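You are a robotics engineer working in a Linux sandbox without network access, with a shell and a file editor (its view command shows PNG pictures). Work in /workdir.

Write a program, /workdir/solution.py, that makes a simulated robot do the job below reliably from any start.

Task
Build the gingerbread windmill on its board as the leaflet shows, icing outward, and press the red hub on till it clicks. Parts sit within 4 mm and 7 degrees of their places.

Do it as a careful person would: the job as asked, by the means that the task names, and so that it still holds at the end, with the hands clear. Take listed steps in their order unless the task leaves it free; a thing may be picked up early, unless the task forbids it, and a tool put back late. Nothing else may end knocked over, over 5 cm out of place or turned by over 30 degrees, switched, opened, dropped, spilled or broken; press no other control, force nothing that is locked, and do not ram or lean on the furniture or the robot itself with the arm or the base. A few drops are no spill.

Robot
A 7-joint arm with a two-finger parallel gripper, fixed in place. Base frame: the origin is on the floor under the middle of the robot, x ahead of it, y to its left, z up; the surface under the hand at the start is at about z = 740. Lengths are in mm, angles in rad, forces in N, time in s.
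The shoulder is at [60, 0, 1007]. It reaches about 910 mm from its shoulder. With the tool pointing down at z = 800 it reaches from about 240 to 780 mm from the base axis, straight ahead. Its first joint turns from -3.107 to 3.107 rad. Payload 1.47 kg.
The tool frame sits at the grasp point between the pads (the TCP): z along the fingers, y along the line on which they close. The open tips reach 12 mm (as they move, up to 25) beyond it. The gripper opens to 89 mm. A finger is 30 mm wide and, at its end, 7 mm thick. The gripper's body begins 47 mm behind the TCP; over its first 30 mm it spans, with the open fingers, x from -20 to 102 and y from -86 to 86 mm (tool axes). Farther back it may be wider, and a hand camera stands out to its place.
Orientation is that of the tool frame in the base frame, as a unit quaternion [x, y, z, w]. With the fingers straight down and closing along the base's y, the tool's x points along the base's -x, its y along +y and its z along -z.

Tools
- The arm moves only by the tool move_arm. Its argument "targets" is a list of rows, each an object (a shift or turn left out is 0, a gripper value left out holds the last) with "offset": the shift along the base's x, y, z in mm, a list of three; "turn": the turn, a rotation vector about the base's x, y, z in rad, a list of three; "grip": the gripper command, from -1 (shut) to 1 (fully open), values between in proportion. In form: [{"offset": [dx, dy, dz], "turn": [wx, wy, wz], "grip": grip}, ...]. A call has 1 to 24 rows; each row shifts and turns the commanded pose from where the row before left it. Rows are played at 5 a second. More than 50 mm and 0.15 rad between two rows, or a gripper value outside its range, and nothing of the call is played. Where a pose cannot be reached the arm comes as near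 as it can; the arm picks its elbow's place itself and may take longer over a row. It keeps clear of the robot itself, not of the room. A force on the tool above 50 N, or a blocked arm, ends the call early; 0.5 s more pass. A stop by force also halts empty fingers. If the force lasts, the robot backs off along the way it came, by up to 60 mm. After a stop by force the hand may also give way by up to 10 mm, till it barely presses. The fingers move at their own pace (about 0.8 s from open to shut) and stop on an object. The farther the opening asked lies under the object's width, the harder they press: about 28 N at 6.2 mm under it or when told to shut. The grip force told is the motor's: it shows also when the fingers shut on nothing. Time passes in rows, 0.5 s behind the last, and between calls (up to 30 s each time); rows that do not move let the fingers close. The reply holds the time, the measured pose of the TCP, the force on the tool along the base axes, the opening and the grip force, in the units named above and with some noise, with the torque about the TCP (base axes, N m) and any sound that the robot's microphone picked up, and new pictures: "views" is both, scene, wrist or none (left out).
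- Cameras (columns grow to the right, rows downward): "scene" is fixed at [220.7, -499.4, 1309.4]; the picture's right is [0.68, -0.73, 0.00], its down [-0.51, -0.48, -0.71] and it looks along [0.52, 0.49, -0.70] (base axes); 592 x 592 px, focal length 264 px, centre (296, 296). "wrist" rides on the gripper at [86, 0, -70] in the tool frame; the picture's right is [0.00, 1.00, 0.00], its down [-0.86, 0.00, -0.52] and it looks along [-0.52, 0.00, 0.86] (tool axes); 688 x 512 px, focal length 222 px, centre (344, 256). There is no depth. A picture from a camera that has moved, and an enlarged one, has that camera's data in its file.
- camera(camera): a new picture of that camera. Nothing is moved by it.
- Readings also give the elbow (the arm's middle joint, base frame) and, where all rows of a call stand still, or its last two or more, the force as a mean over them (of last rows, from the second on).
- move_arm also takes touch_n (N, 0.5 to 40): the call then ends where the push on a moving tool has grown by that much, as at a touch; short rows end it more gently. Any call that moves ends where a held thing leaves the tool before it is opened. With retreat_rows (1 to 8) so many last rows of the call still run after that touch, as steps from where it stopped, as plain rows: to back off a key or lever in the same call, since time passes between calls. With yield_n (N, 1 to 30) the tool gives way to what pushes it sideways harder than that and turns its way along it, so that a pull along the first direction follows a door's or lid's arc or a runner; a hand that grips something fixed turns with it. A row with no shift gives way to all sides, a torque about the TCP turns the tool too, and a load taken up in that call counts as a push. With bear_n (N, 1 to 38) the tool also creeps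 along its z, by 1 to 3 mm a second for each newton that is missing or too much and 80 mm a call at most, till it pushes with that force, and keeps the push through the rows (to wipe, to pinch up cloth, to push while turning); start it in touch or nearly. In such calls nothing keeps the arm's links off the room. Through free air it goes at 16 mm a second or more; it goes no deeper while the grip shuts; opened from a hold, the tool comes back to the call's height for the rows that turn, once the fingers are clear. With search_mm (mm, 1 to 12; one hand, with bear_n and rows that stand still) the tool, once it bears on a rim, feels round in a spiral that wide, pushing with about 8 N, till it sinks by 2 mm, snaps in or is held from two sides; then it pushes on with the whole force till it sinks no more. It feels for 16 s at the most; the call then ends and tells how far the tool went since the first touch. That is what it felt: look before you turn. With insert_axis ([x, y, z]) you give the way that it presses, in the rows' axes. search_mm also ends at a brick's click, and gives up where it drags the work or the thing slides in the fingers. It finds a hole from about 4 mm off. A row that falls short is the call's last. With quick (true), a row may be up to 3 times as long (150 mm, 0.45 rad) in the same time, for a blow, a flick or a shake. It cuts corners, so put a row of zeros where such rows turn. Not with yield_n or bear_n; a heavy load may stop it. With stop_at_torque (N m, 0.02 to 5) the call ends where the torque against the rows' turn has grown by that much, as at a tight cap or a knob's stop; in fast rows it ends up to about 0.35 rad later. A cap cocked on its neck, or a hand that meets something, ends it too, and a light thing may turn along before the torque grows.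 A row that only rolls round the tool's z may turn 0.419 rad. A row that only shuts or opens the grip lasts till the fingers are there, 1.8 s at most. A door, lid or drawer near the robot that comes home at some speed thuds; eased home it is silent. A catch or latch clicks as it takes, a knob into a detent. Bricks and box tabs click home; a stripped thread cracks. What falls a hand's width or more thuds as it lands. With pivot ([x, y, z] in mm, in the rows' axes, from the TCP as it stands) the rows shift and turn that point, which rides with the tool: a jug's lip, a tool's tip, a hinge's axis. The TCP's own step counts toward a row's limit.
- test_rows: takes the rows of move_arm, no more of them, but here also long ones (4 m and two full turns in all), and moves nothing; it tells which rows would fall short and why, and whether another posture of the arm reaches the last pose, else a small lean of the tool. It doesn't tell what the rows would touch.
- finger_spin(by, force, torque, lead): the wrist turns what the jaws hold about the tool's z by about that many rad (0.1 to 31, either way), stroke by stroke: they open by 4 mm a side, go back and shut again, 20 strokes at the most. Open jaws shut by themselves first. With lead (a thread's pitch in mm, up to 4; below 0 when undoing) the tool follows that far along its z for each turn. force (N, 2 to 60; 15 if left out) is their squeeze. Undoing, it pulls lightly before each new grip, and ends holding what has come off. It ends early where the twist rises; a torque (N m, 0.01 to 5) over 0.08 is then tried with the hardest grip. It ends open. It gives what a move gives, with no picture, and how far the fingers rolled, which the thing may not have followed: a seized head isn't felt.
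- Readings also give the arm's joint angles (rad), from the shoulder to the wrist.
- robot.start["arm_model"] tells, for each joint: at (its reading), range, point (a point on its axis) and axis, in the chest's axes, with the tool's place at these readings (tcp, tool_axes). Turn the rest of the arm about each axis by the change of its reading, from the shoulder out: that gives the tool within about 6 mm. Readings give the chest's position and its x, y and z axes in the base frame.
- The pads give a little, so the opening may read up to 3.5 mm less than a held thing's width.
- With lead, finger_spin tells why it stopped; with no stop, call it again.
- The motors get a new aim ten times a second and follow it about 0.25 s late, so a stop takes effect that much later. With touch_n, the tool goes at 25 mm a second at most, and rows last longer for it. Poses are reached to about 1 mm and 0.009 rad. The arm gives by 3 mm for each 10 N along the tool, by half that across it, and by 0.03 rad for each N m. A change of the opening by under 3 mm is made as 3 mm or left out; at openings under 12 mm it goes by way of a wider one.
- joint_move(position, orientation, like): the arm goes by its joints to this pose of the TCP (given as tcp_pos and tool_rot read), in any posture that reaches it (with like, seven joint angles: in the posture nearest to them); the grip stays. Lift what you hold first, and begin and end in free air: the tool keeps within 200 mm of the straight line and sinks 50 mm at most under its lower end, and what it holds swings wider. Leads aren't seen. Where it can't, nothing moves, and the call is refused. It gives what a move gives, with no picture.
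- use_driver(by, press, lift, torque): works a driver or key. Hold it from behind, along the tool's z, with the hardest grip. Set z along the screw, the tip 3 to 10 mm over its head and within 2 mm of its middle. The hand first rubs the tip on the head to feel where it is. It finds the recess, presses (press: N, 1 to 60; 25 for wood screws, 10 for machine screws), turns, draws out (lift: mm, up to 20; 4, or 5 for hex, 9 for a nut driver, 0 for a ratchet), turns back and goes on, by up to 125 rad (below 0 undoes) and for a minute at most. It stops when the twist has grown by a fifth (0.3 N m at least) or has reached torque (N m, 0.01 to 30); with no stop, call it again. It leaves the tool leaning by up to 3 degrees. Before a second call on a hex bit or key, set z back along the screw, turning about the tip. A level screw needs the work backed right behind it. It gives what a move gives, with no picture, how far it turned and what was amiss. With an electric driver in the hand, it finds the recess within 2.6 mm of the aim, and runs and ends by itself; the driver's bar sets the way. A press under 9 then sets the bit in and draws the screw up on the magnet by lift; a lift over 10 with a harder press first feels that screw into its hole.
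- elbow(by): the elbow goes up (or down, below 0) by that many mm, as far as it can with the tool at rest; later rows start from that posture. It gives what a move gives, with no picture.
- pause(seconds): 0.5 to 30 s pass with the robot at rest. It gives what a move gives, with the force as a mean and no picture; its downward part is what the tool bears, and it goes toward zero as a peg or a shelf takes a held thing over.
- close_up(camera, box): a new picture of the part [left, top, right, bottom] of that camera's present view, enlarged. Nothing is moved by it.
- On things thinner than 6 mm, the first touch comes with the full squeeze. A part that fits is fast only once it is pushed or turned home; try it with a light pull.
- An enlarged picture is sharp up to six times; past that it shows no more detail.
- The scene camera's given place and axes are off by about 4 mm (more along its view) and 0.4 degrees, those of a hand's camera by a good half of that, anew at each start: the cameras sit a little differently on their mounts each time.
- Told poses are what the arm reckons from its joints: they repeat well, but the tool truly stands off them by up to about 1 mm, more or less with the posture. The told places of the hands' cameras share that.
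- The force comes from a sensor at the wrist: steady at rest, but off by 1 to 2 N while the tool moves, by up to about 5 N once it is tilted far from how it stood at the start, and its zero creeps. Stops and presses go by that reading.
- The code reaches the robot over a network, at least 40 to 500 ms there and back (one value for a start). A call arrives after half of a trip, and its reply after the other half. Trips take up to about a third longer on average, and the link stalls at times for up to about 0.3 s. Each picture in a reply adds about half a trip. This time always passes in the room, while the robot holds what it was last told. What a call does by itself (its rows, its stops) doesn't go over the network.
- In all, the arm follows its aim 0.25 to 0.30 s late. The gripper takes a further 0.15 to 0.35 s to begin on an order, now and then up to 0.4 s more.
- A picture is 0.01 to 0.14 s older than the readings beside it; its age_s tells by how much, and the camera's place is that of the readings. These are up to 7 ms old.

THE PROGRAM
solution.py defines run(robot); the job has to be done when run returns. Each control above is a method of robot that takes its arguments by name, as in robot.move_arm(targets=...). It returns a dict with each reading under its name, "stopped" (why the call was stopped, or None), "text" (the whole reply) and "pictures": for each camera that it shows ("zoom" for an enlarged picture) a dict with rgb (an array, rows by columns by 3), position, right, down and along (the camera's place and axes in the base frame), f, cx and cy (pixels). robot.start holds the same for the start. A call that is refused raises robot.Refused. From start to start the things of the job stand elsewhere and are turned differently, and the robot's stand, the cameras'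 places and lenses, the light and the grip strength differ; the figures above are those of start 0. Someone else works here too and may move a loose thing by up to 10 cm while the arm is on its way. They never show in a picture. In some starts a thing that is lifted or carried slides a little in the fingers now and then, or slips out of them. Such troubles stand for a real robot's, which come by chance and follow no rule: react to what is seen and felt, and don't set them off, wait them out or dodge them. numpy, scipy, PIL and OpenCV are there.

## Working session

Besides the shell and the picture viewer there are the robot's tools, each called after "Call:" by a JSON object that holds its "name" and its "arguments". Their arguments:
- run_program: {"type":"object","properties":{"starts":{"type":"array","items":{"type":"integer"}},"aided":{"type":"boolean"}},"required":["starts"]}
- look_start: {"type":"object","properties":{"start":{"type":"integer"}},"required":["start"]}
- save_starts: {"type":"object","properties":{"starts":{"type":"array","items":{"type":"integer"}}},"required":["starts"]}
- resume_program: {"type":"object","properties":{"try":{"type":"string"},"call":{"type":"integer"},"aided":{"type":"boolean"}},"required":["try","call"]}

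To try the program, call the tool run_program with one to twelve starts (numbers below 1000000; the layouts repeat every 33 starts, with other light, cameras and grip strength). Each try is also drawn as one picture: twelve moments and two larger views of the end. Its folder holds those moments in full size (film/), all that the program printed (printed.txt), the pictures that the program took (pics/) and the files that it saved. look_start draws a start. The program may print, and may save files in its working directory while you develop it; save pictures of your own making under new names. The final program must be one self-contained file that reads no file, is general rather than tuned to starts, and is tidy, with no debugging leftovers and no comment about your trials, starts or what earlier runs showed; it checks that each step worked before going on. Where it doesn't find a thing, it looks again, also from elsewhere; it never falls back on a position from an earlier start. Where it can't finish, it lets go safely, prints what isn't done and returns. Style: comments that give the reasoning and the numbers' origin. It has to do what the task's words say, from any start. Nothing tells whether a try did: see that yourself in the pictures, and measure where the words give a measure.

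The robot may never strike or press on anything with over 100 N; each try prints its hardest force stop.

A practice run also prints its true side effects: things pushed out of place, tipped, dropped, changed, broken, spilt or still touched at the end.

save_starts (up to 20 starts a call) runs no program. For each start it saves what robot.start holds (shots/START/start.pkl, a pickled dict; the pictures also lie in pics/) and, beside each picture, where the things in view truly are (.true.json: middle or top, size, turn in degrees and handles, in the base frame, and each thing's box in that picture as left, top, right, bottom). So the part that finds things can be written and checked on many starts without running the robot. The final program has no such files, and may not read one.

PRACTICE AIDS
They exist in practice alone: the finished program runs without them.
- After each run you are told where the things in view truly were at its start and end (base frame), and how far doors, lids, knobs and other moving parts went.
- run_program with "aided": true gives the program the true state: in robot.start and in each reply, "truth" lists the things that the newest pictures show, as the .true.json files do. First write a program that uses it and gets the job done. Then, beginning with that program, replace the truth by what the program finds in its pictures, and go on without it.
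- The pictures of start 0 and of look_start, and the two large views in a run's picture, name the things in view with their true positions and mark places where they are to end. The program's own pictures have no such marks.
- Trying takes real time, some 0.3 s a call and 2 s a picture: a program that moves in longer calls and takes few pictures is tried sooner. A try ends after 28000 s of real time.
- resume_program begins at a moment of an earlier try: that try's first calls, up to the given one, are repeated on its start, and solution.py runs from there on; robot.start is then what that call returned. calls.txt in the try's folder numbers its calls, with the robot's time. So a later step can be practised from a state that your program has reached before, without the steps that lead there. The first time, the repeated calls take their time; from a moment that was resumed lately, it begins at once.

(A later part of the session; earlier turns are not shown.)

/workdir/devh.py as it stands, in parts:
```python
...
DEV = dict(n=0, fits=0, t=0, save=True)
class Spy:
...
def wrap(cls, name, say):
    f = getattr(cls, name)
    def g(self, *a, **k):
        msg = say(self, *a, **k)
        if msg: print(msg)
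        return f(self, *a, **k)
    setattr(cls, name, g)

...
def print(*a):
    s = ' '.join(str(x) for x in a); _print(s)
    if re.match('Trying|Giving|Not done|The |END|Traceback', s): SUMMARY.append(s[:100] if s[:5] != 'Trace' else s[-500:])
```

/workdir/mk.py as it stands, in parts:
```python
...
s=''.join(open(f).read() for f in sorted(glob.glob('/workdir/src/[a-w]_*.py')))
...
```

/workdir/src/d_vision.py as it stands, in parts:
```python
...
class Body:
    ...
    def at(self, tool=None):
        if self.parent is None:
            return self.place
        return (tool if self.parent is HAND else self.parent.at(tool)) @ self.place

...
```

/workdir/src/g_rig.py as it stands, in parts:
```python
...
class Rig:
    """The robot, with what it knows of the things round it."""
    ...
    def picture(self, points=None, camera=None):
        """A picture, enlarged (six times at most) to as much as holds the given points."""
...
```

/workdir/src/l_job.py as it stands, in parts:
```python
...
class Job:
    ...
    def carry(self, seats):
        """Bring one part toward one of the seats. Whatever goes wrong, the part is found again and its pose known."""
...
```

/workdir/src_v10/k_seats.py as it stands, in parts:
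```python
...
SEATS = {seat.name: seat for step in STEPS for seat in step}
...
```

```bash
cd /workdir && ls runs | tail -8; sed -n 210,245p runs/050_start43/calls.txt | cut -c1-330; ls runs/050_start43 runs/050_start43/film
```

```text
048_start65
049_start62
050_start43
050_start62
050_start63
050_start77
050_start78
050_start87
210 429.1 s move_arm
211 432.4 s move_arm
212 435.8 s move_arm
213 439.3 s move_arm
214 442.7 s move_arm
215 444.3 s move_arm
216 445.9 s move_arm
217 448.4 s move_arm
218 449.9 s pause
219 450.3 s close_up
220 451.0 s close_up
221 453.8 s pause
222 455.7 s move_arm
223 457.2 s move_arm
224 459.5 s joint_move
225 461.0 s pause
226 461.4 s camera
227 463.8 s move_arm
228 465.2 s pause
229 465.6 s camera
230 467.6 s move_arm
231 471.6 s move_arm
232 473.2 s move_arm
233 475.8 s move_arm
234 478.1 s move_arm
235 481.9 s joint_move
236 484.8 s move_arm
237 486.2 s pause
238 486.7 s camera
239 487.4 s close_up
240 490.5 s move_arm
241 491.9 s pause
242 492.3 s camera
243 493.0 s close_up
244 496.5 s move_arm
245 498.6 s joint_move
runs/050_start43:
calls.txt
film
film.png
fit001.jpg
fit001.pkl
fit002.jpg
fit002.pkl
fit003.jpg
fit003.pkl
fit004.jpg
fit004.pkl
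fit010.jpg
fit010.pkl
fit011.jpg
fit011.pkl
fit012.jpg
fit012.pkl
fit013.jpg
fit013.pkl
fit014.jpg
fit014.pkl
fit015.jpg
fit015.pkl
fit016.jpg
fit016.pkl
fit017.jpg
fit017.pkl
fit018.jpg
fit018.pkl
fit019.jpg
fit019.pkl
fit020.jpg
fit020.pkl
fit021.jpg
fit021.pkl
fit022.jpg
fit022.pkl
fit023.jpg
fit023.pkl
fit024.jpg
fit024.pkl
fit025.jpg
fit025.pkl
fit026.jpg
fit026.pkl
fit027.jpg
fit027.pkl
fit028.jpg
fit028.pkl
fit029.jpg
fit029.pkl
fit030.jpg
fit030.pkl
fit031.jpg
fit031.pkl
fit032.jpg
fit032.pkl
fit033.jpg
fit033.pkl
fit034.jpg
fit034.pkl
fit035.jpg
fit035.pkl
fit036.jpg
fit036.pkl
fit037.jpg
fit037.pkl
fit038.jpg
fit038.pkl
fit039.jpg
fit039.pkl
fit040.jpg
fit040.pkl
fit041.jpg
fit041.pkl
fit042.jpg
fit042.pkl
fit043.jpg
fit043.pkl
fit044.jpg
fit044.pkl
fit045.jpg
fit045.pkl
fit046.jpg
fit046.pkl
fit047.jpg
fit047.pkl
fit048.jpg
fit048.pkl
fit049.jpg
fit049.pkl
fit050.jpg
fit050.pkl
fit051.jpg
fit051.pkl
fit052.jpg
fit052.pkl
fit053.jpg
fit053.pkl
fit054.jpg
fit054.pkl
fit055.jpg
fit055.pkl
fit056.jpg
fit056.pkl
fit057.jpg
fit057.pkl
fit058.jpg
fit058.pkl
fit059.jpg
fit059.pkl
fit060.jpg
fit060.pkl
fit061.jpg
fit061.pkl
fit062.jpg
fit062.pkl
fit063.jpg
fit063.pkl
fit064.jpg
fit064.pkl
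fit065.jpg
fit065.pkl
fit066.jpg
fit066.pkl
fit067.jpg
fit067.pkl
fit068.jpg
fit068.pkl
fit069.jpg
fit069.pkl
fit070.jpg
fit070.pkl
fit071.jpg
fit071.pkl
fit072.jpg
fit072.pkl
fit073.jpg
fit073.pkl
fit074.jpg
fit074.pkl
fit075.jpg
fit075.pkl
fit076.jpg
fit076.pkl
fit077.jpg
fit077.pkl
fit078.jpg
fit078.pkl
fit079.jpg
fit079.pkl
fit080.jpg
fit080.pkl
fit081.jpg
fit081.pkl
fit082.jpg
fit082.pkl
fit083.jpg
fit083.pkl
fit084.jpg
fit084.pkl
fit085.jpg
fit085.pkl
fit086.jpg
fit086.pkl
fit087.jpg
fit087.pkl
fit088.jpg
fit088.pkl
fit089.jpg
fit089.pkl
fit090.jpg
fit090.pkl
fit091.jpg
fit091.pkl
fit092.jpg
fit092.pkl
fit093.jpg
fit093.pkl
fit094.jpg
fit094.pkl
fit095.jpg
fit095.pkl
fit096.jpg
fit096.pkl
fit097.jpg
fit097.pkl
fit098.jpg
fit098.pkl
fit099.jpg
fit099.pkl
fit100.jpg
fit100.pkl
fit101.jpg
fit101.pkl
fit102.jpg
fit102.pkl
fit103.jpg
fit103.pkl
fit104.jpg
fit104.pkl
fit105.jpg
fit105.pkl
fit106.jpg
fit106.pkl
fit107.jpg
fit107.pkl
fit108.jpg
fit108.pkl
fit109.jpg
fit109.pkl
fit110.jpg
fit110.pkl
fit111.jpg
fit111.pkl
fit112.jpg
fit112.pkl
fit113.jpg
fit113.pkl
fit114.jpg
fit114.pkl
fit115.jpg
fit115.pkl
fit116.jpg
fit116.pkl
fit117.jpg
fit117.pkl
fit118.jpg
fit118.pkl
fit119.jpg
fit119.pkl
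fit120.jpg
fit120.pkl
fit121.jpg
fit121.pkl
fit122.jpg
fit122.pkl
fit123.jpg
fit123.pkl
fit124.jpg
fit124.pkl
fit125.jpg
fit125.pkl
fit126.jpg
fit126.pkl
fit127.jpg
fit127.pkl
fit128.jpg
fit128.pkl
fit129.jpg
fit129.pkl
fit130.jpg
fit130.pkl
fit131.jpg
fit131.pkl
fit132.jpg
fit132.pkl
fit133.jpg
fit133.pkl
fit134.jpg
fit134.pkl
fit135.jpg
fit135.pkl
fit136.jpg
fit136.pkl
fit137.jpg
fit137.pkl
fit138.jpg
fit138.pkl
fit139.jpg
fit139.pkl
fit140.jpg
fit140.pkl
fit141.jpg
fit141.pkl
fit142.jpg
fit142.pkl
fit143.jpg
fit143.pkl
fit144.jpg
fit144.pkl
fit145.jpg
fit145.pkl
fit146.jpg
fit146.pkl
fit147.jpg
fit147.pkl
fit148.jpg
fit148.pkl
fit149.jpg
fit149.pkl
fit150.jpg
fit150.pkl
fit151.jpg
fit151.pkl
fit152.jpg
fit152.pkl
fit153.jpg
fit153.pkl
fit154.jpg
fit154.pkl
fit155.jpg
fit155.pkl
fit156.jpg
fit156.pkl
fit157.jpg
fit157.pkl
fit158.jpg
fit158.pkl
fit159.jpg
fit159.pkl
fit160.jpg
fit160.pkl
fit161.jpg
fit161.pkl
fit162.jpg
fit162.pkl
fit163.jpg
fit163.pkl
fit164.jpg
fit164.pkl
fit165.jpg
fit165.pkl
fit166.jpg
fit166.pkl
fit167.jpg
fit167.pkl
fit168.jpg
fit168.pkl
fit169.jpg
fit169.pkl
fit170.jpg
fit170.pkl
fit171.jpg
fit171.pkl
fit172.jpg
fit172.pkl
fit173.jpg
fit173.pkl
fit174.jpg
fit174.pkl
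fit175.jpg
fit175.pkl
fit176.jpg
fit176.pkl
fit177.jpg
fit177.pkl
fit178.jpg
fit178.pkl
fit179.jpg
fit179.pkl
fit180.jpg
fit180.pkl
fit181.jpg
fit181.pkl
fit182.jpg
fit182.pkl
fit183.jpg
fit183.pkl
fit184.jpg
fit184.pkl
fit185.jpg
fit185.pkl
fit186.jpg
fit186.pkl
fit187.jpg
fit187.pkl
fit188.jpg
fit188.pkl
fit189.jpg
fit189.pkl
fit190.jpg
fit190.pkl
fit191.jpg
fit191.pkl
fit192.jpg
fit192.pkl
fit193.jpg
fit193.pkl
fit194.jpg
fit194.pkl
fit195.jpg
fit195.pkl
fit196.jpg
fit196.pkl
fit197.jpg
fit197.pkl
fit198.jpg
fit198.pkl
fit199.jpg
fit199.pkl
fit200.jpg
fit200.pkl
fit201.jpg
fit201.pkl
fit202.jpg
fit202.pkl
fit203.jpg
fit203.pkl
fit204.jpg
fit204.pkl
fit205.jpg
fit205.pkl
fit206.jpg
fit206.pkl
fit207.jpg
fit207.pkl
fit208.jpg
fit208.pkl
fit209.jpg
fit209.pkl
fit210.jpg
fit210.pkl
fit211.jpg
fit211.pkl
fit212.jpg
fit212.pkl
fit213.jpg
fit213.pkl
fit214.jpg
fit214.pkl
fit215.jpg
fit215.pkl
fit216.jpg
fit216.pkl
fit217.jpg
fit217.pkl
fit218.jpg
fit218.pkl
fit219.jpg
fit219.pkl
fit220.jpg
fit220.pkl
fit221.jpg
fit221.pkl
fit222.jpg
fit222.pkl
fit223.jpg
fit223.pkl
fit224.jpg
fit224.pkl
fit225.jpg
fit225.pkl
fit226.jpg
fit226.pkl
fit227.jpg
fit227.pkl
fit228.jpg
fit228.pkl
fit229.jpg
fit229.pkl
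fit230.jpg
fit230.pkl
fit231.jpg
fit231.pkl
fit232.jpg
fit232.pkl
fit233.jpg
fit233.pkl
fit234.jpg
fit234.pkl
fit235.jpg
fit235.pkl
fit236.jpg
fit236.pkl
fit237.jpg
fit237.pkl
fit238.jpg
fit238.pkl
fit239.jpg
fit239.pkl
fit240.jpg
fit240.pkl
fit241.jpg
fit241.pkl
fit242.jpg
fit242.pkl
fit243.jpg
fit243.pkl
fit244.jpg
fit244.pkl
fit245.jpg
fit245.pkl
fit246.jpg
fit246.pkl
fit247.jpg
fit247.pkl
fit248.jpg
fit248.pkl
fit249.jpg
fit249.pkl
fit250.jpg
fit250.pkl
fit251.jpg
fit251.pkl
fit252.jpg
fit252.pkl
fit253.jpg
fit253.pkl
fit254.jpg
fit254.pkl
fit255.jpg
fit255.pkl
fit256.jpg
fit256.pkl
fit257.jpg
fit257.pkl
fit258.jpg
fit258.pkl
fit259.jpg
fit259.pkl
fit260.jpg
fit260.pkl
fit261.jpg
fit261.pkl
fit262.jpg
fit262.pkl
fit263.jpg
fit263.pkl
fit264.jpg
fit264.pkl
fit265.jpg
fit265.pkl
fit266.jpg
fit266.pkl
fit267.jpg
fit267.pkl
fit268.jpg
fit268.pkl
fit269.jpg
fit269.pkl
fit270.jpg
fit270.pkl
fit271.jpg
fit271.pkl
fit272.jpg
fit272.pkl
fit273.jpg
fit273.pkl
fit274.jpg
fit274.pkl
fit275.jpg
fit275.pkl
fit276.jpg
fit276.pkl
fit277.jpg
fit277.pkl
fit278.jpg
fit278.pkl
fit279.jpg
fit279.pkl
fit280.jpg
fit280.pkl
fit281.jpg
fit281.pkl
fit282.jpg
fit282.pkl
fit283.jpg
fit283.pkl
fit284.jpg
fit284.pkl
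fit285.jpg
fit285.pkl
fit286.jpg
fit286.pkl
fit287.jpg
fit287.pkl
fit288.jpg
fit288.pkl
fit289.jpg
fit289.pkl
fit290.jpg
fit290.pkl
fit291.jpg
fit291.pkl
fit292.jpg
fit292.pkl
fit293.jpg
fit293.pkl
fit294.jpg
fit294.pkl
fit295.jpg
fit295.pkl
fit296.jpg
fit296.pkl
fit297.jpg
fit297.pkl
fit298.jpg
fit298.pkl
fit299.jpg
fit299.pkl
fit300.jpg
fit300.pkl
fit301.jpg
fit301.pkl
fit302.jpg
fit302.pkl
fit303.jpg
fit303.pkl
fit304.jpg
fit304.pkl
fit305.jpg
fit305.pkl
fit306.jpg
fit306.pkl
fit307.jpg
fit307.pkl
fit308.jpg
fit308.pkl
fit309.jpg
fit309.pkl
fit310.jpg
fit310.pkl
fit311.jpg
fit311.pkl
fit312.jpg
fit312.pkl
fit313.jpg
fit313.pkl
fit319.jpg
fit319.pkl
fit320.jpg
fit320.pkl
fit321.jpg
fit321.pkl
fit322.jpg
fit322.pkl
fit323.jpg
fit323.pkl
fit324.jpg
fit324.pkl
fit325.jpg
fit325.pkl
fit326.jpg
fit326.pkl
fit327.jpg
fit327.pkl
fit328.jpg
fit328.pkl
fit329.jpg
fit329.pkl
fit330.jpg
fit330.pkl
fit331.jpg
fit331.pkl
fit332.jpg
fit332.pkl
fit333.jpg
fit333.pkl
fit334.jpg
fit334.pkl
fit335.jpg
fit335.pkl
fit336.jpg
fit336.pkl
fit337.jpg
fit337.pkl
fit338.jpg
fit338.pkl
fit339.jpg
fit339.pkl
fit340.jpg
fit340.pkl
fit341.jpg
fit341.pkl
fit342.jpg
fit342.pkl
fit343.jpg
fit343.pkl
fit344.jpg
fit344.pkl
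fit345.jpg
fit345.pkl
fit346.jpg
fit346.pkl
fit347.jpg
fit347.pkl
fit348.jpg
fit348.pkl
fit349.jpg
fit349.pkl
fit350.jpg
fit350.pkl
fit351.jpg
fit351.pkl
fit352.jpg
fit352.pkl
fit353.jpg
fit353.pkl
fit354.jpg
fit354.pkl
fit355.jpg
fit355.pkl
fit356.jpg
fit356.pkl
fit357.jpg
fit357.pkl
fit358.jpg
fit358.pkl
fit359.jpg
fit359.pkl
fit360.jpg
fit360.pkl
fit361.jpg
fit361.pkl
fit362.jpg
fit362.pkl
fit363.jpg
fit363.pkl
fit364.jpg
fit364.pkl
fit365.jpg
fit365.pkl
fit366.jpg
fit366.pkl
fit367.jpg
fit367.pkl
fit368.jpg
fit368.pkl
fit369.jpg
fit369.pkl
fit370.jpg
fit370.pkl
fit371.jpg
fit371.pkl
fit372.jpg
fit372.pkl
fit373.jpg
fit373.pkl
fit374.jpg
fit374.pkl
fit375.jpg
fit375.pkl
fit376.jpg
fit376.pkl
fit377.jpg
fit377.pkl
fit378.jpg
fit378.pkl
fit379.jpg
fit379.pkl
fit380.jpg
fit380.pkl
fit381.jpg
fit381.pkl
fit382.jpg
fit382.pkl
fit383.jpg
fit383.pkl
fit384.jpg
fit384.pkl
fit385.jpg
fit385.pkl
fit386.jpg
fit386.pkl
fit387.jpg
fit387.pkl
fit388.jpg
fit388.pkl
fit389.jpg
fit389.pkl
fit390.jpg
fit390.pkl
fit391.jpg
fit391.pkl
fit392.jpg
fit392.pkl
fit393.jpg
fit393.pkl
fit394.jpg
fit394.pkl
fit395.jpg
fit395.pkl
fit396.jpg
fit396.pkl
fit397.jpg
fit397.pkl
fit398.jpg
fit398.pkl
fit399.jpg
fit399.pkl
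fit400.jpg
fit400.pkl
fit401.jpg
fit401.pkl
fit402.jpg
fit402.pkl
fit403.jpg
fit403.pkl
fit404.jpg
fit404.pkl
fit405.jpg
fit405.pkl
fit406.jpg
fit406.pkl
fit407.jpg
fit407.pkl
fit408.jpg
fit408.pkl
fit409.jpg
fit409.pkl
fit410.jpg
fit410.pkl
fit411.jpg
fit411.pkl
fit412.jpg
fit412.pkl
fit413.jpg
fit413.pkl
fit414.jpg
fit414.pkl
fit415.jpg
fit415.pkl
fit416.jpg
fit416.pkl
fit417.jpg
fit417.pkl
fit418.jpg
fit418.pkl
fit420.jpg
fit420.pkl
fit425.jpg
fit425.pkl
fit429.jpg
fit429.pkl
fit430.jpg
fit430.pkl
fit431.jpg
fit431.pkl
fit432.jpg
fit432.pkl
fit433.jpg
fit433.pkl
fit434.jpg
fit434.pkl
fit435.jpg
fit435.pkl
fit436.jpg
fit436.pkl
fit437.jpg
fit437.pkl
fit438.jpg
fit438.pkl
fit439.jpg
fit439.pkl
fit440.jpg
fit440.pkl
fit441.jpg
fit441.pkl
fit442.jpg
fit442.pkl
fit443.jpg
fit443.pkl
fit444.jpg
fit444.pkl
fit445.jpg
fit445.pkl
fit446.jpg
fit446.pkl
fit447.jpg
fit447.pkl
fit448.jpg
fit448.pkl
fit449.jpg
fit449.pkl
fit450.jpg
fit450.pkl
fit451.jpg
fit451.pkl
fit452.jpg
fit452.pkl
fit453.jpg
fit453.pkl
fit454.jpg
fit454.pkl
fit455.jpg
fit455.pkl
fit456.jpg
fit456.pkl
fit457.jpg
fit457.pkl
fit458.jpg
fit458.pkl
fit459.jpg
fit459.pkl
fit460.jpg
fit460.pkl
fit461.jpg
fit461.pkl
fit462.jpg
fit462.pkl
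fit463.jpg
fit463.pkl
fit464.jpg
fit464.pkl
fit465.jpg
fit465.pkl
fit466.jpg
fit466.pkl
fit467.jpg
fit467.pkl
fit468.jpg
fit468.pkl
fit469.jpg
fit469.pkl
fit470.jpg
fit470.pkl
fit471.jpg
fit471.pkl
fit472.jpg
fit472.pkl
fit473.jpg
fit473.pkl
fit474.jpg
fit474.pkl
fit475.jpg
fit475.pkl
fit476.jpg
fit476.pkl
fit477.jpg
fit477.pkl
fit478.jpg
fit478.pkl
fit479.jpg
fit479.pkl
fit480.jpg
fit480.pkl
fit481.jpg
fit481.pkl
fit482.jpg
fit482.pkl
fit483.jpg
fit483.pkl
fit484.jpg
fit484.pkl
fit485.jpg
fit485.pkl
fit486.jpg
fit486.pkl
fit487.jpg
fit487.pkl
fit488.jpg
fit488.pkl
fit489.jpg
fit489.pkl
fit490.jpg
fit490.pkl
fit491.jpg
fit491.pkl
fit492.jpg
fit492.pkl
fit493.jpg
fit493.pkl
fit494.jpg
fit494.pkl
fit495.jpg
fit495.pkl
fit496.jpg
fit496.pkl
fit497.jpg
fit497.pkl
fit498.jpg
fit498.pkl
fit499.jpg
fit499.pkl
fit500.jpg
fit500.pkl
fit501.jpg
fit501.pkl
fit502.jpg
fit502.pkl
fit503.jpg
fit503.pkl
fit504.jpg
fit504.pkl
fit505.jpg
fit505.pkl
fit506.jpg
fit506.pkl
fit507.jpg
fit507.pkl
fit508.jpg
fit508.pkl
fit509.jpg
fit509.pkl
fit510.jpg
fit510.pkl
fit511.jpg
fit511.pkl
fit512.jpg
fit512.pkl
fit513.jpg
fit513.pkl
fit514.jpg
fit514.pkl
fit515.jpg
fit515.pkl
fit516.jpg
fit516.pkl
fit517.jpg
fit517.pkl
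fit518.jpg
fit518.pkl
fit519.jpg
fit519.pkl
fit520.jpg
fit520.pkl
fit521.jpg
fit521.pkl
fit522.jpg
fit522.pkl
fit523.jpg
fit523.pkl
fit524.jpg
fit524.pkl
fit525.jpg
fit525.pkl
fit526.jpg
fit526.pkl
fit527.jpg
fit527.pkl
fit528.jpg
fit528.pkl
fit529.jpg
fit529.pkl
fit530.jpg
fit530.pkl
fit531.jpg
fit531.pkl
fit532.jpg
fit532.pkl
fit533.jpg
fit533.pkl
fit534.jpg
fit534.pkl
fit535.jpg
fit535.pkl
fit536.jpg
fit536.pkl
fit537.jpg
fit537.pkl
fit538.jpg
fit538.pkl
fit539.jpg
fit539.pkl
fit540.jpg
fit540.pkl
fit541.jpg
fit541.pkl
fit542.jpg
fit542.pkl
fit543.jpg
fit543.pkl
fit544.jpg
fit544.pkl
fit545.jpg
fit545.pkl
fit546.jpg
fit546.pkl
fit547.jpg
fit547.pkl
fit548.jpg
fit548.pkl
fit549.jpg
fit549.pkl
fit550.jpg
fit550.pkl
fit551.jpg
fit551.pkl
fit552.jpg
fit552.pkl
fit553.jpg
fit553.pkl
fit554.jpg
fit554.pkl
fit555.jpg
fit555.pkl
fit556.jpg
fit556.pkl
fit557.jpg
fit557.pkl
fit558.jpg
fit558.pkl
fit559.jpg
fit559.pkl
fit560.jpg
fit560.pkl
fit561.jpg
fit561.pkl
fit562.jpg
fit562.pkl
fit563.jpg
fit563.pkl
fit564.jpg
fit564.pkl
fit565.jpg
fit565.pkl
fit566.jpg
fit566.pkl
fit567.jpg
fit567.pkl
fit568.jpg
fit568.pkl
fit569.jpg
fit569.pkl
fit570.jpg
fit570.pkl
fit571.jpg
fit571.pkl
fit572.jpg
fit572.pkl
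fit573.jpg
fit573.pkl
fit574.jpg
fit574.pkl
fit575.jpg
fit575.pkl
fit576.jpg
fit576.pkl
fit577.jpg
fit577.pkl
fit578.jpg
fit578.pkl
fit579.jpg
fit579.pkl
fit580.jpg
fit580.pkl
fit581.jpg
fit581.pkl
fit582.jpg
fit582.pkl
fit583.jpg
fit583.pkl
fit584.jpg
fit584.pkl
fit585.jpg
fit585.pkl
fit586.jpg
fit586.pkl
fit587.jpg
fit587.pkl
fit588.jpg
fit588.pkl
fit589.jpg
fit589.pkl
fit590.jpg
fit590.pkl
fit591.jpg
fit591.pkl
fit592.jpg
fit592.pkl
fit593.jpg
fit593.pkl
fit594.jpg
fit594.pkl
fit595.jpg
fit595.pkl
fit596.jpg
fit596.pkl
fit597.jpg
fit597.pkl
fit598.jpg
fit598.pkl
fit599.jpg
fit599.pkl
fit600.jpg
fit600.pkl
fit601.jpg
fit601.pkl
fit602.jpg
fit602.pkl
fit603.jpg
fit603.pkl
fit604.jpg
fit604.pkl
fit605.jpg
fit605.pkl
fit606.jpg
fit606.pkl
fit607.jpg
fit607.pkl
fit608.jpg
fit608.pkl
fit609.jpg
fit609.pkl
fit610.jpg
fit610.pkl
fit611.jpg
fit611.pkl
fit612.jpg
fit612.pkl
fit613.jpg
fit613.pkl
fit614.jpg
fit614.pkl
fit615.jpg
fit615.pkl
fit616.jpg
fit616.pkl
fit617.jpg
fit617.pkl
fit618.jpg
fit618.pkl
fit619.jpg
fit619.pkl
fit620.jpg
fit620.pkl
fit621.jpg
fit621.pkl
fit622.jpg
fit622.pkl
fit623.jpg
fit623.pkl
fit624.jpg
fit624.pkl
fit625.jpg
fit625.pkl
fit626.jpg
fit626.pkl
fit627.jpg
fit627.pkl
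fit628.jpg
fit628.pkl
fit629.jpg
fit629.pkl
fit630.jpg
fit630.pkl
fit631.jpg
fit631.pkl
fit632.jpg
fit632.pkl
fit633.jpg
fit633.pkl
fit634.jpg
fit634.pkl
fit635.jpg
fit635.pkl
fit636.jpg
fit636.pkl
fit637.jpg
fit637.pkl
fit638.jpg
fit638.pkl
fit639.jpg
fit639.pkl
fit640.jpg
fit640.pkl
fit641.jpg
fit641.pkl
fit642.jpg
fit642.pkl
fit643.jpg
fit643.pkl
fit644.jpg
fit644.pkl
fit645.jpg
fit645.pkl
fit646.jpg
fit646.pkl
fit647.jpg
fit647.pkl
fit648.jpg
fit648.pkl
fit649.jpg
fit649.pkl
fit650.jpg
fit650.pkl
fit651.jpg
fit651.pkl
fit652.jpg
fit652.pkl
fit653.jpg
fit653.pkl
fit654.jpg
fit654.pkl
fit655.jpg
fit655.pkl
fit656.jpg
fit656.pkl
fit657.jpg
fit657.pkl
fit658.jpg
fit658.pkl
fit659.jpg
fit659.pkl
fit660.jpg
fit660.pkl
fit661.jpg
fit661.pkl
fit662.jpg
fit662.pkl
fit663.jpg
fit663.pkl
fit664.jpg
fit664.pkl
fit665.jpg
fit665.pkl
fit666.jpg
fit666.pkl
fit667.jpg
fit667.pkl
fit668.jpg
fit668.pkl
fit669.jpg
fit669.pkl
fit670.jpg
fit670.pkl
fit671.jpg
fit671.pkl
fit672.jpg
fit672.pkl
fit673.jpg
fit673.pkl
fit674.jpg
fit674.pkl
fit675.jpg
fit675.pkl
fit676.jpg
fit676.pkl
fit677.jpg
fit677.pkl
fit678.jpg
fit678.pkl
fit679.jpg
fit679.pkl
fit680.jpg
fit680.pkl
fit681.jpg
fit681.pkl
fit682.jpg
fit682.pkl
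fit683.jpg
fit683.pkl
fit684.jpg
fit684.pkl
fit685.jpg
fit685.pkl
fit686.jpg
fit686.pkl
fit687.jpg
fit687.pkl
fit688.jpg
fit688.pkl
fit689.jpg
fit689.pkl
fit690.jpg
fit690.pkl
fit691.jpg
fit691.pkl
fit692.jpg
fit692.pkl
fit693.jpg
fit693.pkl
fit694.jpg
fit694.pkl
fit695.jpg
fit695.pkl
fit696.jpg
fit696.pkl
fit697.jpg
fit697.pkl
fit698.jpg
fit698.pkl
fit699.jpg
fit699.pkl
fit700.jpg
fit700.pkl
fit701.jpg
fit701.pkl
fit702.jpg
fit702.pkl
fit703.jpg
fit703.pkl
fit740.jpg
fit740.pkl
fit784.jpg
fit784.pkl
fit785.jpg
fit785.pkl
fit786.jpg
fit786.pkl
fit787.jpg
fit787.pkl
fit788.jpg
fit788.pkl
fit789.jpg
fit789.pkl
fit790.jpg
fit790.pkl
fit791.jpg
fit791.pkl
fit792.jpg
fit792.pkl
fit793.jpg
fit793.pkl
fit794.jpg
fit794.pkl
fit795.jpg
fit795.pkl
fit796.jpg
fit796.pkl
fit797.jpg
fit797.pkl
fit798.jpg
fit798.pkl
fit799.jpg
fit799.pkl
fit800.jpg
fit800.pkl
fit801.jpg
fit801.pkl
fit802.jpg
fit802.pkl
fit803.jpg
fit803.pkl
fit804.jpg
fit804.pkl
fit805.jpg
fit805.pkl
fit806.jpg
fit806.pkl
fit807.jpg
fit807.pkl
fit808.jpg
fit808.pkl
fit809.jpg
fit809.pkl
fit810.jpg
fit810.pkl
fit811.jpg
fit811.pkl
fit812.jpg
fit812.pkl
fit813.jpg
fit813.pkl
fit814.jpg
fit814.pkl
fit815.jpg
fit815.pkl
fit816.jpg
fit816.pkl
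fit817.jpg
fit817.pkl
fit818.jpg
fit818.pkl
fit819.jpg
fit819.pkl
fit820.jpg
fit820.pkl
fit821.jpg
fit821.pkl
fit822.jpg
fit822.pkl
fit823.jpg
fit823.pkl
fit824.jpg
fit824.pkl
fit825.jpg
fit825.pkl
fit826.jpg
fit826.pkl
fit827.jpg
fit827.pkl
fit828.jpg
fit828.pkl
fit829.jpg
fit829.pkl
fit830.jpg
fit830.pkl
fit831.jpg
fit831.pkl
fit832.jpg
fit832.pkl
pics
printed.txt
solution.py
state_1028.pkl
state_1059.pkl
state_107.pkl
state_1090.pkl
state_1124.pkl
state_1158.pkl
state_1191.pkl
state_1268.pkl
state_1302.pkl
state_1340.pkl
state_151.pkl
state_186.pkl
state_221.pkl
state_317.pkl
state_37.pkl
state_427.pkl
state_541.pkl
state_554.pkl
state_648.pkl
state_67.pkl
state_747.pkl
state_770.pkl
state_814.pkl
state_856.pkl
state_888.pkl
state_934.pkl
state_966.pkl
state_997.pkl

runs/050_start43/film:
00_0s.png
01_61s.png
02_121s.png
03_250s.png
04_394s.png
05_607s.png
06_831s.png
07_1033s.png
08_1277s.png
09_1751s.png
10_2154s.png
11_2596s.png
```

```bash
cd /workdir && cat s8.py; cat mk.py; cat devh.py | head -120; grep -n "" runs/050_start43/printed.txt | sed -n '/axle/,$p' | head -0
```

```text
_read = Rig.read
def read_(s, r):
    was = getattr(s, 'q', None); _read(s, r)
    if was is not None and np.abs(was - s.q).max() > .02: print('  Q #%d' % DEV['n'], s.q, s.tool[:3, 3].round(), 'elbow', np.array(r['elbow']).round())
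Rig.read = read_
wrap(Rig, 'swing', lambda s, g, q, c, d=0: '  SWING d%d to %s %s' % (d, q, g[:3, 3].round()))
_pres = Job.present
def pres(j, seat):
    Image.fromarray(np.uint8(np.clip(j.rig.picture(None, j.rig.scene).rgb, 0, 255))).save('before.png')
    _pres(j, seat)
    Image.fromarray(np.uint8(np.clip(j.rig.picture(None, j.rig.scene).rgb, 0, 255))).save('after.png')
    raise SystemError('enough')
Job.present = pres
def script(job, whole):
    job.carry([SEATS['left fork']])
# mk.py script.py [state.pkl] : build a development solution.py
import sys,glob,base64,zlib
s=''.join(open(f).read() for f in sorted(glob.glob('/workdir/src/[a-w]_*.py')))
st=base64.b64encode(zlib.compress(open(sys.argv[2],'rb').read())).decode() if len(sys.argv)>2 else ''
open('/workdir/solution.py','w').write(s+open('/workdir/devh.py').read()+'\nSTATE = %r\n'%st+open(sys.argv[1]).read())

# ======== development harness (not part of the final program)
import pickle, time, base64, traceback, re, zlib
from PIL import Image
np.set_printoptions(precision=2, suppress=True, linewidth=200)
DEV = dict(n=0, fits=0, t=0, save=True)

class Spy:
    def __init__(s, robot): s.r = robot; s.start = robot.start; s.Refused = robot.Refused
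    def __getattr__(s, name):
        f = getattr(s.r, name)
        def call(**k):
            r = f(**k); DEV['n'] += 1; DEV['t'] = r.get('t', DEV['t']); DEV['last'] = r
            txt = [l for l in r['text'].split('\n') if not re.match(r'(t|tcp_pos|tool_rot|ft_force|torque|opening|finger_force|joint angles|elbow|chest \w+):', l)]
            extra = set(r) - {'t', 'tcp_pos', 'tool_rot', 'ft_force', 'torque', 'opening', 'finger_force', 'joint angles', 'elbow', 'chest position', 'chest axes', 'stopped', 'text', 'pictures', 'mean force', 'truth', 'taken', "joints allow a turn about the tool's z of"}
            extra = {k for k in extra if 'times' not in k and 'stopped in' not in k}
            if extra: print('   #%d %s keys' % (DEV['n'], name), {k: r[k] for k in extra})
            if DEV.get('text'): print('   #%d %s t %.1f' % (DEV['n'], name, DEV['t']), [l for l in txt if not re.match('mean force|joints allow', l)])
            if 'ft_force' in r and name not in ('close_up', 'camera'):
                F = np.array(r['ft_force'])
                odd = [l for l in txt if re.search('sound|click|thud|crack|short|stop|left|slid', l, re.I)]
                if r['stopped'] or odd or np.linalg.norm(F) > 3 or DEV.get('all'):
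                    print('   #%d %s F' % (DEV['n'], name), F, 'open %.1f' % r['opening'], ' | '.join(odd or [str(r['stopped'])]).replace('the force on the tool changed by as much as was asked', 'TOUCH@').split('@')[0][:150])
            return r
        return call

def overlay(fit, vi):
    v = fit.views[vi]; im = np.clip(v.rgb, 0, 255).astype(np.uint8).copy()
    for p in fit.probes:
        if p.view is v and hasattr(p, 'trust'):
            for px, t, c in zip(p.pixels, p.trust, p.contour):
                cv2.circle(im, tuple(np.round(px * 8).astype(int)), 6, ((0, 255, 0) if c else (0, 255, 255)) if t > .15 else (255, 0, 255), -1, cv2.LINE_AA, 3)
    return im

_fit = Rig.fit
def fit_(self, views, seen, free, **o):
    was = {b: b.place for b in free}; t = time.process_time()
    DEV['fits'] += 1
    again = len(seen) == 1 and len(views) > 2 and DEV.get('lastviews') is views; DEV['lastviews'] = views
    save = DEV['save'] and not again
    if save: keep_fit('fit%03d.pkl' % DEV['fits'], self, views, seen, free)
    f = _fit(self, views, seen, free, **o)
    d = lambda b: ' '.join('%.1f' % x for x in twist(inv(was[b]) @ b.place) * [1, 1, 1, 57.3, 57.3, 57.3])
    main = set(free) | {seen[0]}
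    big = lambda b: np.abs(twist(inv(was[b]) @ b.place) * [1, 1, 1, 57.3, 57.3, 57.3]).max() > .9
    if not again or f.support[seen[0]] > .45: print('  fit%d #%d' % (DEV['fits'], DEV['n']), '; '.join('%s[%s]' % (b.name, d(b)) for b in free if big(b) or b.name == 'hold' or b is seen[0]), '| sup', ' '.join('%s %.2f/%d c%.2f' % (b.name, f.support[b], f.length[b], f.cover[b]) for b in seen[:2]), '%.1fs' % (time.process_time() - t))
    if save and views: Image.fromarray(np.hstack([np.pad(overlay(f, k), ((0, 592 - views[k].size[1]), (0, 0), (0, 0))) for k in range(len(views))[-3:]])).save('fit%03d.jpg' % DEV['fits'], quality=88)
    return f
Rig.fit = fit_

def solid_key(b):
    s = b.solid
    for k, v in list(SOLIDS.items()) + [('tray0', TRAYS[0]), ('tray1', TRAYS[1]), ('leaflet', LEAFLET)]:
        if v is s: return k
    return b.name if s is not None else None

def keep_fit(name, rig, views, seen, free):
    B = list(dict.fromkeys(rig.things + list(seen) + list(free) + [rig.hold, rig.wrist, rig.scene]))
    ix = lambda b: b if b is None or b is HAND else B.index(b)
    pickle.dump(dict(bodies=[(b.name, solid_key(b), b.place, ix(b.parent)) for b in B], things=[ix(b) for b in rig.things], seen=[ix(b) for b in seen], free={ix(b): s for b, s in free.items()},
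                     views=[(cv2.imencode('.jpg', np.clip(v.rgb * .7, 0, 255).astype(np.uint8), [1, 97, cv2.IMWRITE_JPEG_SAMPLING_FACTOR, cv2.IMWRITE_JPEG_SAMPLING_FACTOR_444])[1], v.f, v.centre, ix(v.mount), v.tool, [(b.solid.faces, b.parent) for b in v.robot]) for v in views]), open(name, 'wb'))

def dump(job):
    rig = job.rig; ix = lambda b: None if b is None else rig.things.index(b)
    sv = job.survey
    return dict(n=DEV['n'], start={k: v for k, v in DEV['start'].items() if k in ('arm_model', 'chest position', 'chest axes')},
                wood={c.name: np.float16(c.not_wood) for c in (rig.wrist, rig.scene)}, tint={c.name: c.wood_tint for c in (rig.wrist, rig.scene)}, cams={c.name: (c.f, c.size, c.place, c.white) for c in (rig.wrist, rig.scene)},
                things=[(b.name, solid_key(b), b.place, ix(b.parent)) for b in rig.things], board=ix(sv.board),
                trays=[ix(b) for b in sv.trays], parts=[ix(b) for b in sv.parts], built={k: ix(b) for k, b in job.built.items()}, sounds=rig.sounds, astray=[ix(b) for b in sv.astray], slid=job.slid,
                thin={ix(b): b.solid.high[1] / SOLIDS[b.name].high[1] for b in sv.parts if b.solid is not SOLIDS[b.name]})

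def restore(robot, S):
    st = dict(robot.start); st.update(S['start']); st['pictures'] = {n: dict(f=c[0], cx=c[1][0] / 2, cy=c[1][1] / 2, rgb=np.zeros((c[1][1], c[1][0], 3), np.uint8), position=EX, right=EX, along=EZ) for n, c in S['cams'].items()}
    robot.start = DEV['start'] = st; job = Job(robot); rig = job.rig; sv = job.survey; DEV['n'] = S['n']
    so = dict(SOLIDS, tray0=TRAYS[0], tray1=TRAYS[1], leaflet=LEAFLET)
    T = rig.things = [Body(n, so[k], p) for n, k, p, _ in S['things']]
    for b, (_, _, _, par) in zip(T, S['things']): b.parent = None if par is None else T[par]
    for c in (rig.wrist, rig.scene): c.place, c.white = S['cams'][c.name][2:]
    for c in (rig.wrist, rig.scene): c.not_wood, c.wood_tint = np.float32(S.get('wood', {}).get(c.name, c.not_wood)), S.get('tint', {}).get(c.name, -.11)
    sv.board = T[S['board']]
    sv.trays, sv.parts, job.built = [T[i] for i in S['trays']], [T[i] for i in S['parts']], {k: T[i] for k, i in S['built'].items()}
    sv.astray = {T[i] for i in S.get('astray', [])}; job.slid = S.get('slid', np.eye(4))
    for i, k in S.get('thin', {}).items(): T[i].solid = T[i].solid.thinned(k)
    rig.sounds = S.get('sounds', ['snap'] if 'left roof' in job.built else [])
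    return job

def wrap(cls, name, say):
    f = getattr(cls, name)
    def g(self, *a, **k):
        msg = say(self, *a, **k)
        if msg: print(msg)
        return f(self, *a, **k)
    setattr(cls, name, g)

_build = Job.build
def build_(j):
    try: _build(j)
    except Trouble: raise
    except Exception:
        print('\n'.join(l for l in traceback.format_exc().split('\n') if '~~' not in l and '^^' not in l)[-900:]); raise
Job.build = build_
def at_choose(job, seats):
    if job.rig.held is None:
        job.rig.read(job.rig.robot.pause(seconds=0.5)); job.rig.settled = True
        pickle.dump(dump(job), open('state_%d.pkl' % DEV['n'], 'wb'))
    return '== %s at call %d t %.0f' % (seats[0].name if len(seats) == 1 else seats[0].kind, DEV['n'], DEV['t'])
wrap(Job, 'choose', at_choose)
tl = lambda T: np.degrees(np.arccos(np.clip(-T[2, 2], -1, 1)))
wrap(Job, 'take', lambda j, part, g, s, *a: ' take %s w%.0f g %.2f at %s depth %.0f cost %.2f tilt %.0f q %s' % (part.name, g.width, g.cost, g.pose[:3, 3], g.depth, s.cost, tl(s.berth.pose @ g.pose), s.q))
wrap(Job, 'put', lambda j, seat, g, s, *a: ' put %s cost %.2f tilt %.0f q %s' % (seat.name, s.cost, tl(s.berth.pose @ g.pose), s.q))

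wrap(Job, 'shove', lambda j, part, g, s: ' SHOVE %s %s tilt %.0f' % (part.name, s.berth.out, tl(s.berth.pose @ g.pose)))
wrap(Job, 'present', lambda j, seat: ' PRESENT')
_adv = Job.advance
def adv(j, *a):
    left = _adv(j, *a); print('   left %.1f open %.1f' % (left, j.rig.opening)); return left
Job.advance = adv
_co = Job.close_on
def co_(j, g, least):
    r = _co(j, g, least)
```

```bash
cd /workdir && sed -n '120,$p' devh.py; cat > s10.py <<'E'
_read = Rig.read
SHOT = dict(k=0, on=False, job=None)
def read_(s, r):
    was = getattr(s, 'q', None); _read(s, r)
    if SHOT['on'] and was is not None and np.abs(was - s.q).max() > .02:
        SHOT['on'] = False
        print('  Q #%d' % DEV['n'], s.q, s.tool[:3, 3].round(), 'F', r['ft_force'])
        c = SHOT['job'].built['axle'].at()[:3, 3]
        v = s.picture(c + np.r_[np.eye(3), -np.eye(3)] * 150, s.scene)
        Image.fromarray(np.uint8(np.clip(v.rgb, 0, 255))).save('z%02d.png' % SHOT['k']); SHOT['k'] += 1
        SHOT['on'] = True
Rig.read = read_
wrap(Rig, 'swing', lambda s, g, q, c, d=0: '  SWING d%d to %s %s' % (d, q, g[:3, 3].round()))
def adv(j, *a): raise SystemError('enough')
Job.advance = adv
Job.present = adv
def script(job, whole):
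    SHOT['job'] = job; SHOT['on'] = True
    job.carry([SEATS['sail']])
E
python3 mk.py s10.py runs/050_start43/state_221.pkl
```

```text
    r = _co(j, g, least)
    if g.shut: print('   gentle %.1f open %.1f grip %.1f %s' % (g.shut, j.rig.opening, j.rig.grip, r))
    return r
Job.close_on = co_
wrap(Job, 'slide_board', lambda j, seat: ' SLIDE BOARD for %s #%d' % (seat.name, DEV['n']))
_loc = Survey.locate
def loc_(s, p, *a):
    r = _loc(s, p, *a); T = p.at(); print('   found at', apply(T, p.solid.middle).round(), 'y', T[:3, 1], 'z', T[:3, 2], p.parent and p.parent.name); return r
Survey.locate = loc_
def report(job):
    out = []
    for n, p in job.built.items():
        d = inv(SEATS[n].pose) @ p.place
        out.append('%s %s %.0f' % (n, (SEATS[n].pose[:3, :3] @ (apply(d, p.solid.middle) - p.solid.middle)).round(1), gap(d, np.eye(4))[1] / DEG))
    print('BUILT', '; '.join(out).replace('  ', ' '))
_run = globals().get('run')
_Job = Job
wrap(Survey, 'locate', lambda s, p, spot, *a: ' LOCATE %s near %s #%d' % (p.name, spot.round(), DEV['n']))
wrap(Survey, 'follow', lambda s, b: ' FOLLOW %s #%d' % (b.name, DEV['n']))
wrap(Job, 'inspect', lambda j: at_choose(j, [SEATS['stick']._replace(name='inspect')]))
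def run(robot):
    global Job
    robot = Spy(robot); DEV['start'] = robot.start
    job = restore(robot, pickle.loads(zlib.decompress(base64.b64decode(STATE)))) if STATE else _Job(robot)
    DEV['job'] = job
    if STATE: job.survey.begin = lambda: None
    def whole():
        global Job
        Job = lambda r: job
        _run(robot)
    try:
        script(job, whole)
    except Exception:
        try: job.rig.picture(); job.rig.picture(apply(job.board.at(), job.board.solid.corners * 2), job.rig.scene); job.rig.picture(None, job.rig.scene)
        except Exception: pass
        print('\n'.join(l for l in traceback.format_exc().split('\n') if '~~' not in l and '^^' not in l)[-900:])
    report(job)
    print('END call', DEV['n'], 't', DEV['t'])
    for l in SUMMARY[-12:]: _print(l)
    _print(' ' * max(0, 2600 - sum(len(l) for l in SUMMARY[-12:])))
SUMMARY = []; _print = print
def print(*a):
    s = ' '.join(str(x) for x in a); _print(s)
    if re.match('Trying|Giving|Not done|The |END|Traceback', s): SUMMARY.append(s[:100] if s[:5] != 'Trace' else s[-500:])
```

Call:
{"name": "resume_program", "arguments": {"try": "050_start43", "call": 221}}

```text
start 43: the program ran to its end; ended at 516 s after 42 calls; force stops 0; side effects: gm sails is still touched; picture: runs/051_start43/film.png
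truly, at the start (base frame, mm): iced windmill board middle [390.0, 38.0, 750.0], turned -93.0 degrees; gingerbread wall middle [471.0, 436.0, 798.0], turned -93.0 degrees; gingerbread gable middle [556.0, 445.0, 823.0], turned -93.0 degrees; gingerbread roof middle [464.0, 286.0, 785.0], turned -93.0 degrees; forked gingerbread tree middle [387.0, 465.0, 784.0], turned -93.0 degrees; pointed gingerbread tree middle [382.0, 365.0, 794.0], turned -93.0 degrees; gingerbread fence middle [378.0, 265.0, 769.0], turned -93.0 degrees; marzipan sack middle [413.0, 537.0, 759.0], turned 33.0 degrees; gingerbread wall middle [532.0, -213.0, 798.0], turned -89.0 degrees; gingerbread gable middle [536.0, -368.0, 823.0], turned -89.0 degrees; gingerbread roof middle [451.0, -370.0, 785.0], turned -89.0 degrees; forked gingerbread tree middle [447.0, -220.0, 784.0], turned -89.0 degrees; pointed gingerbread tree middle [366.0, -392.0, 794.0], turned -89.0 degrees; gingerbread fence middle [286.0, -384.0, 769.0], turned -89.0 degrees; marzipan sack middle [291.0, 421.0, 767.0], turned -156.0 degrees; gingerbread sail cross middle [548.0, 279.0, 822.0], turned -93.0 degrees
truly, at the end (base frame, mm): iced windmill board middle [390.0, 38.0, 750.0], turned -93.0 degrees; gingerbread wall middle [420.0, 3.0, 804.0], turned -3.0 degrees; gingerbread gable middle [457.0, 35.0, 829.0], turned 87.0 degrees; gingerbread roof middle [464.0, 286.0, 785.0], turned -93.0 degrees; forked gingerbread tree middle [387.0, 465.0, 784.0], turned -93.0 degrees; pointed gingerbread tree middle [382.0, 365.0, 794.0], turned -93.0 degrees; gingerbread fence middle [378.0, 265.0, 769.0], turned -93.0 degrees; marzipan sack middle [413.0, 537.0, 759.0], turned 33.0 degrees; gingerbread wall middle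 [423.0, 71.0, 804.0], turned 177.0 degrees; gingerbread gable middle [387.0, 39.0, 828.0], turned -93.0 degrees; gingerbread roof middle [451.0, -370.0, 785.0], turned -89.0 degrees; forked gingerbread tree middle [447.0, -220.0, 784.0], turned -89.0 degrees; gingerbread fence middle [286.0, -384.0, 769.0], turned -89.0 degrees; marzipan sack middle [291.0, 421.0, 767.0], turned -156.0 degrees; gingerbread sail cross middle [320.0, 44.0, 872.0], turned 50.0 degrees; liquorice axle middle [368.0, 40.0, 865.0], turned -95.0 degrees
py", line 2837, in run
    script(job, whole)
  File "solution.py", line 2870, in script
    job.carry([SEATS['sail']])
  File "solution.py", line 2568, in carry
    self.put(seat, way.grasp, way.drop)
  File "solution.py", line 2778, in g
    return f(self, *a, **k)
  File "solution.py", line 2452, in put
    self.present(seat)
  File "solution.py", line 2865, in adv
    def adv(j, *a): raise SystemError('enough')
SystemError: enough

END call 263 t 510.2
```

```bash
cd /workdir && cut -c1-220 runs/051_start43/printed.txt | head -50; python3 - <<'E'
from PIL import Image
import glob
fs=sorted(glob.glob('runs/051_start43/z*.png')); print(len(fs))
W=Image.new('RGB',(4*420,((len(fs)+3)//4)*420))
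for i,f in enumerate(fs): W.paste(Image.open(f).resize((420,420)),(i%4*420,i//4*420))
W.save('m.png')
E
```

```text
== sail at call 222 t 455
 take sail w7 g 0.34 at [-36.39   0.    57.37] depth 34 cost 0.01 tilt 15 q [ 0.58  0.44 -0.05  1.7  -0.22  1.16 -0.88]
  Q #224 [ 0.07 -0.29  0.01  2.32  0.05  1.46  0.12] [354.  37. 965.] F [-0.2, 0.2, 0.5]
  SWING d0 to [ 0.6   0.38 -0.04  1.39 -0.2   1.52 -0.93] [ 547.  255. 1015.]
  Q #227 [ 0.59  0.39 -0.02  1.38 -0.21  1.52 -0.93] [ 548.  255. 1014.] F [0.3, 0.5, -0.2]
  fit1 #230 tray[-0.5 -1.3 0.4 -0.0 0.0 0.1] | sup tray 0.67/1278 c0.97 sail 0.84/458 c0.79 0.4s
  Q #231 [ 0.57  0.41 -0.01  1.6  -0.22  1.28 -0.88] [548. 255. 926.] F [0.6, 0.1, -0.2]
  fit2 #234 tray[-0.5 -0.7 -0.2 -0.1 0.1 0.1] | sup tray 0.56/1059 c0.97 sail 0.92/411 c0.86 0.3s
  Q #235 [ 0.57  0.42 -0.01  1.62 -0.23  1.25 -0.88] [547. 252. 915.] F [0.3, 0.3, -0.4]
  Q #238 [ 0.56  0.44 -0.01  1.7  -0.22  1.17 -0.87] [546. 243. 880.] F [0.5, 0.2, -0.1]
  Q #242 [ 0.55  0.41 -0.01  1.66 -0.22  1.24 -0.89] [545. 243. 910.] F [0.5, 0.1, -1.5]
 put sail cost 0.08 tilt 105 q [-0.79  0.59 -0.02  2.26  0.9   2.04  0.23]
  Q #245 [ 0.55  0.36  0.01  1.35 -0.21  1.59 -0.95] [ 545.  243. 1045.] F [0.3, -0.1, -1.2]
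  SWING d0 to [-0.89 -0.28 -0.14  2.41  1.2   2.5   0.98] [ 288.  -14. 1210.]
  Q #248 [-0.86 -0.28 -0.16  2.41  1.2   2.49  0.99] [ 288.  -14. 1210.] F [-1.6, -0.6, 1.2]
  Q #251 [-0.79  0.27 -0.15  2.47  0.8   2.17  0.26] [288. -13. 985.] F [-1.6, -0.9, 1.5]
  fit3 #255 board[0.3 -0.8 -0.3 0.0 -0.0 0.1] | sup board 0.00/0 c0.00 gable 0.00/0 c0.00 0.1s
  fit4 #255 hold[-0.2 0.0 0.6 -0.1 0.3 0.0] | sup sail 0.88/1941 c0.83 board 0.85/1545 c0.96 0.7s
  fit5 #255 hold[-0.3 0.0 0.7 -0.1 0.3 0.0] | sup sail 0.88/1939 c0.83 0.3s
  fit6 #255 hold[-0.0 0.0 0.0 -0.0 0.0 -0.0] | sup sail 0.88/1939 c0.83 0.3s
   #256 move_arm F [-11.6  -1.    8.2] open 6.8 None
  Q #256 [-0.76  0.57 -0.1   2.33  0.83  2.06  0.16] [318. -14. 909.] F [-11.6, -1.0, 8.2]
   #257 pause F [-10.2  -0.3   7.3] open 6.8 None
  fit7 #260 gable[-0.7 1.4 -0.8 -0.9 -0.3 -0.0]; wall[-0.9 -0.3 0.3 0.4 -0.4 -0.5]; hold[1.0 0.0 0.5 -0.6 1.7 0.4] | sup sail 0.88/1927 c0.83 board 0.87/1828 c0.98 0.8s
  fit8 #260 hold[1.0 0.0 0.5 -0.6 1.7 0.4] | sup sail 0.88/1927 c0.83 0.3s
  fit9 #260 hold[-0.0 0.0 0.0 -0.0 -0.0 0.0] | sup sail 0.89/1925 c0.83 0.3s
Trying again: the sail may have slid in the fingers
Traceback (most recent call last):
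  File "solution.py", line 2837, in run
    script(job, whole)
  File "solution.py", line 2870, in script
    job.carry([SEATS['sail']])
  File "solution.py", line 2568, in carry
    self.put(seat, way.grasp, way.drop)
  File "solution.py", line 2778, in g
    return f(self, *a, **k)
  File "solution.py", line 2452, in put
    self.present(seat)
  File "solution.py", line 2865, in adv
    def adv(j, *a): raise SystemError('enough')
SystemError: enough

BUILT left wall [-0.7 1.6 0.3] 1; right wall [-0.7 1.4 0.4] 1; back gable [-0.3 0.8 0.2] 0; front gable [-0.8 2.1 -0.3] 0; axle [-1.3 -0.6 -0.4] 0
END call 263 t 510.2
Trying again: the sail may have slid in the fingers
Traceback (most recent call last):
  File "solution.py", line 2837, in run
    script(job, whole)
  File "solution.py", line 2870, in script
    job.carry([SEATS['sail']])
10
```

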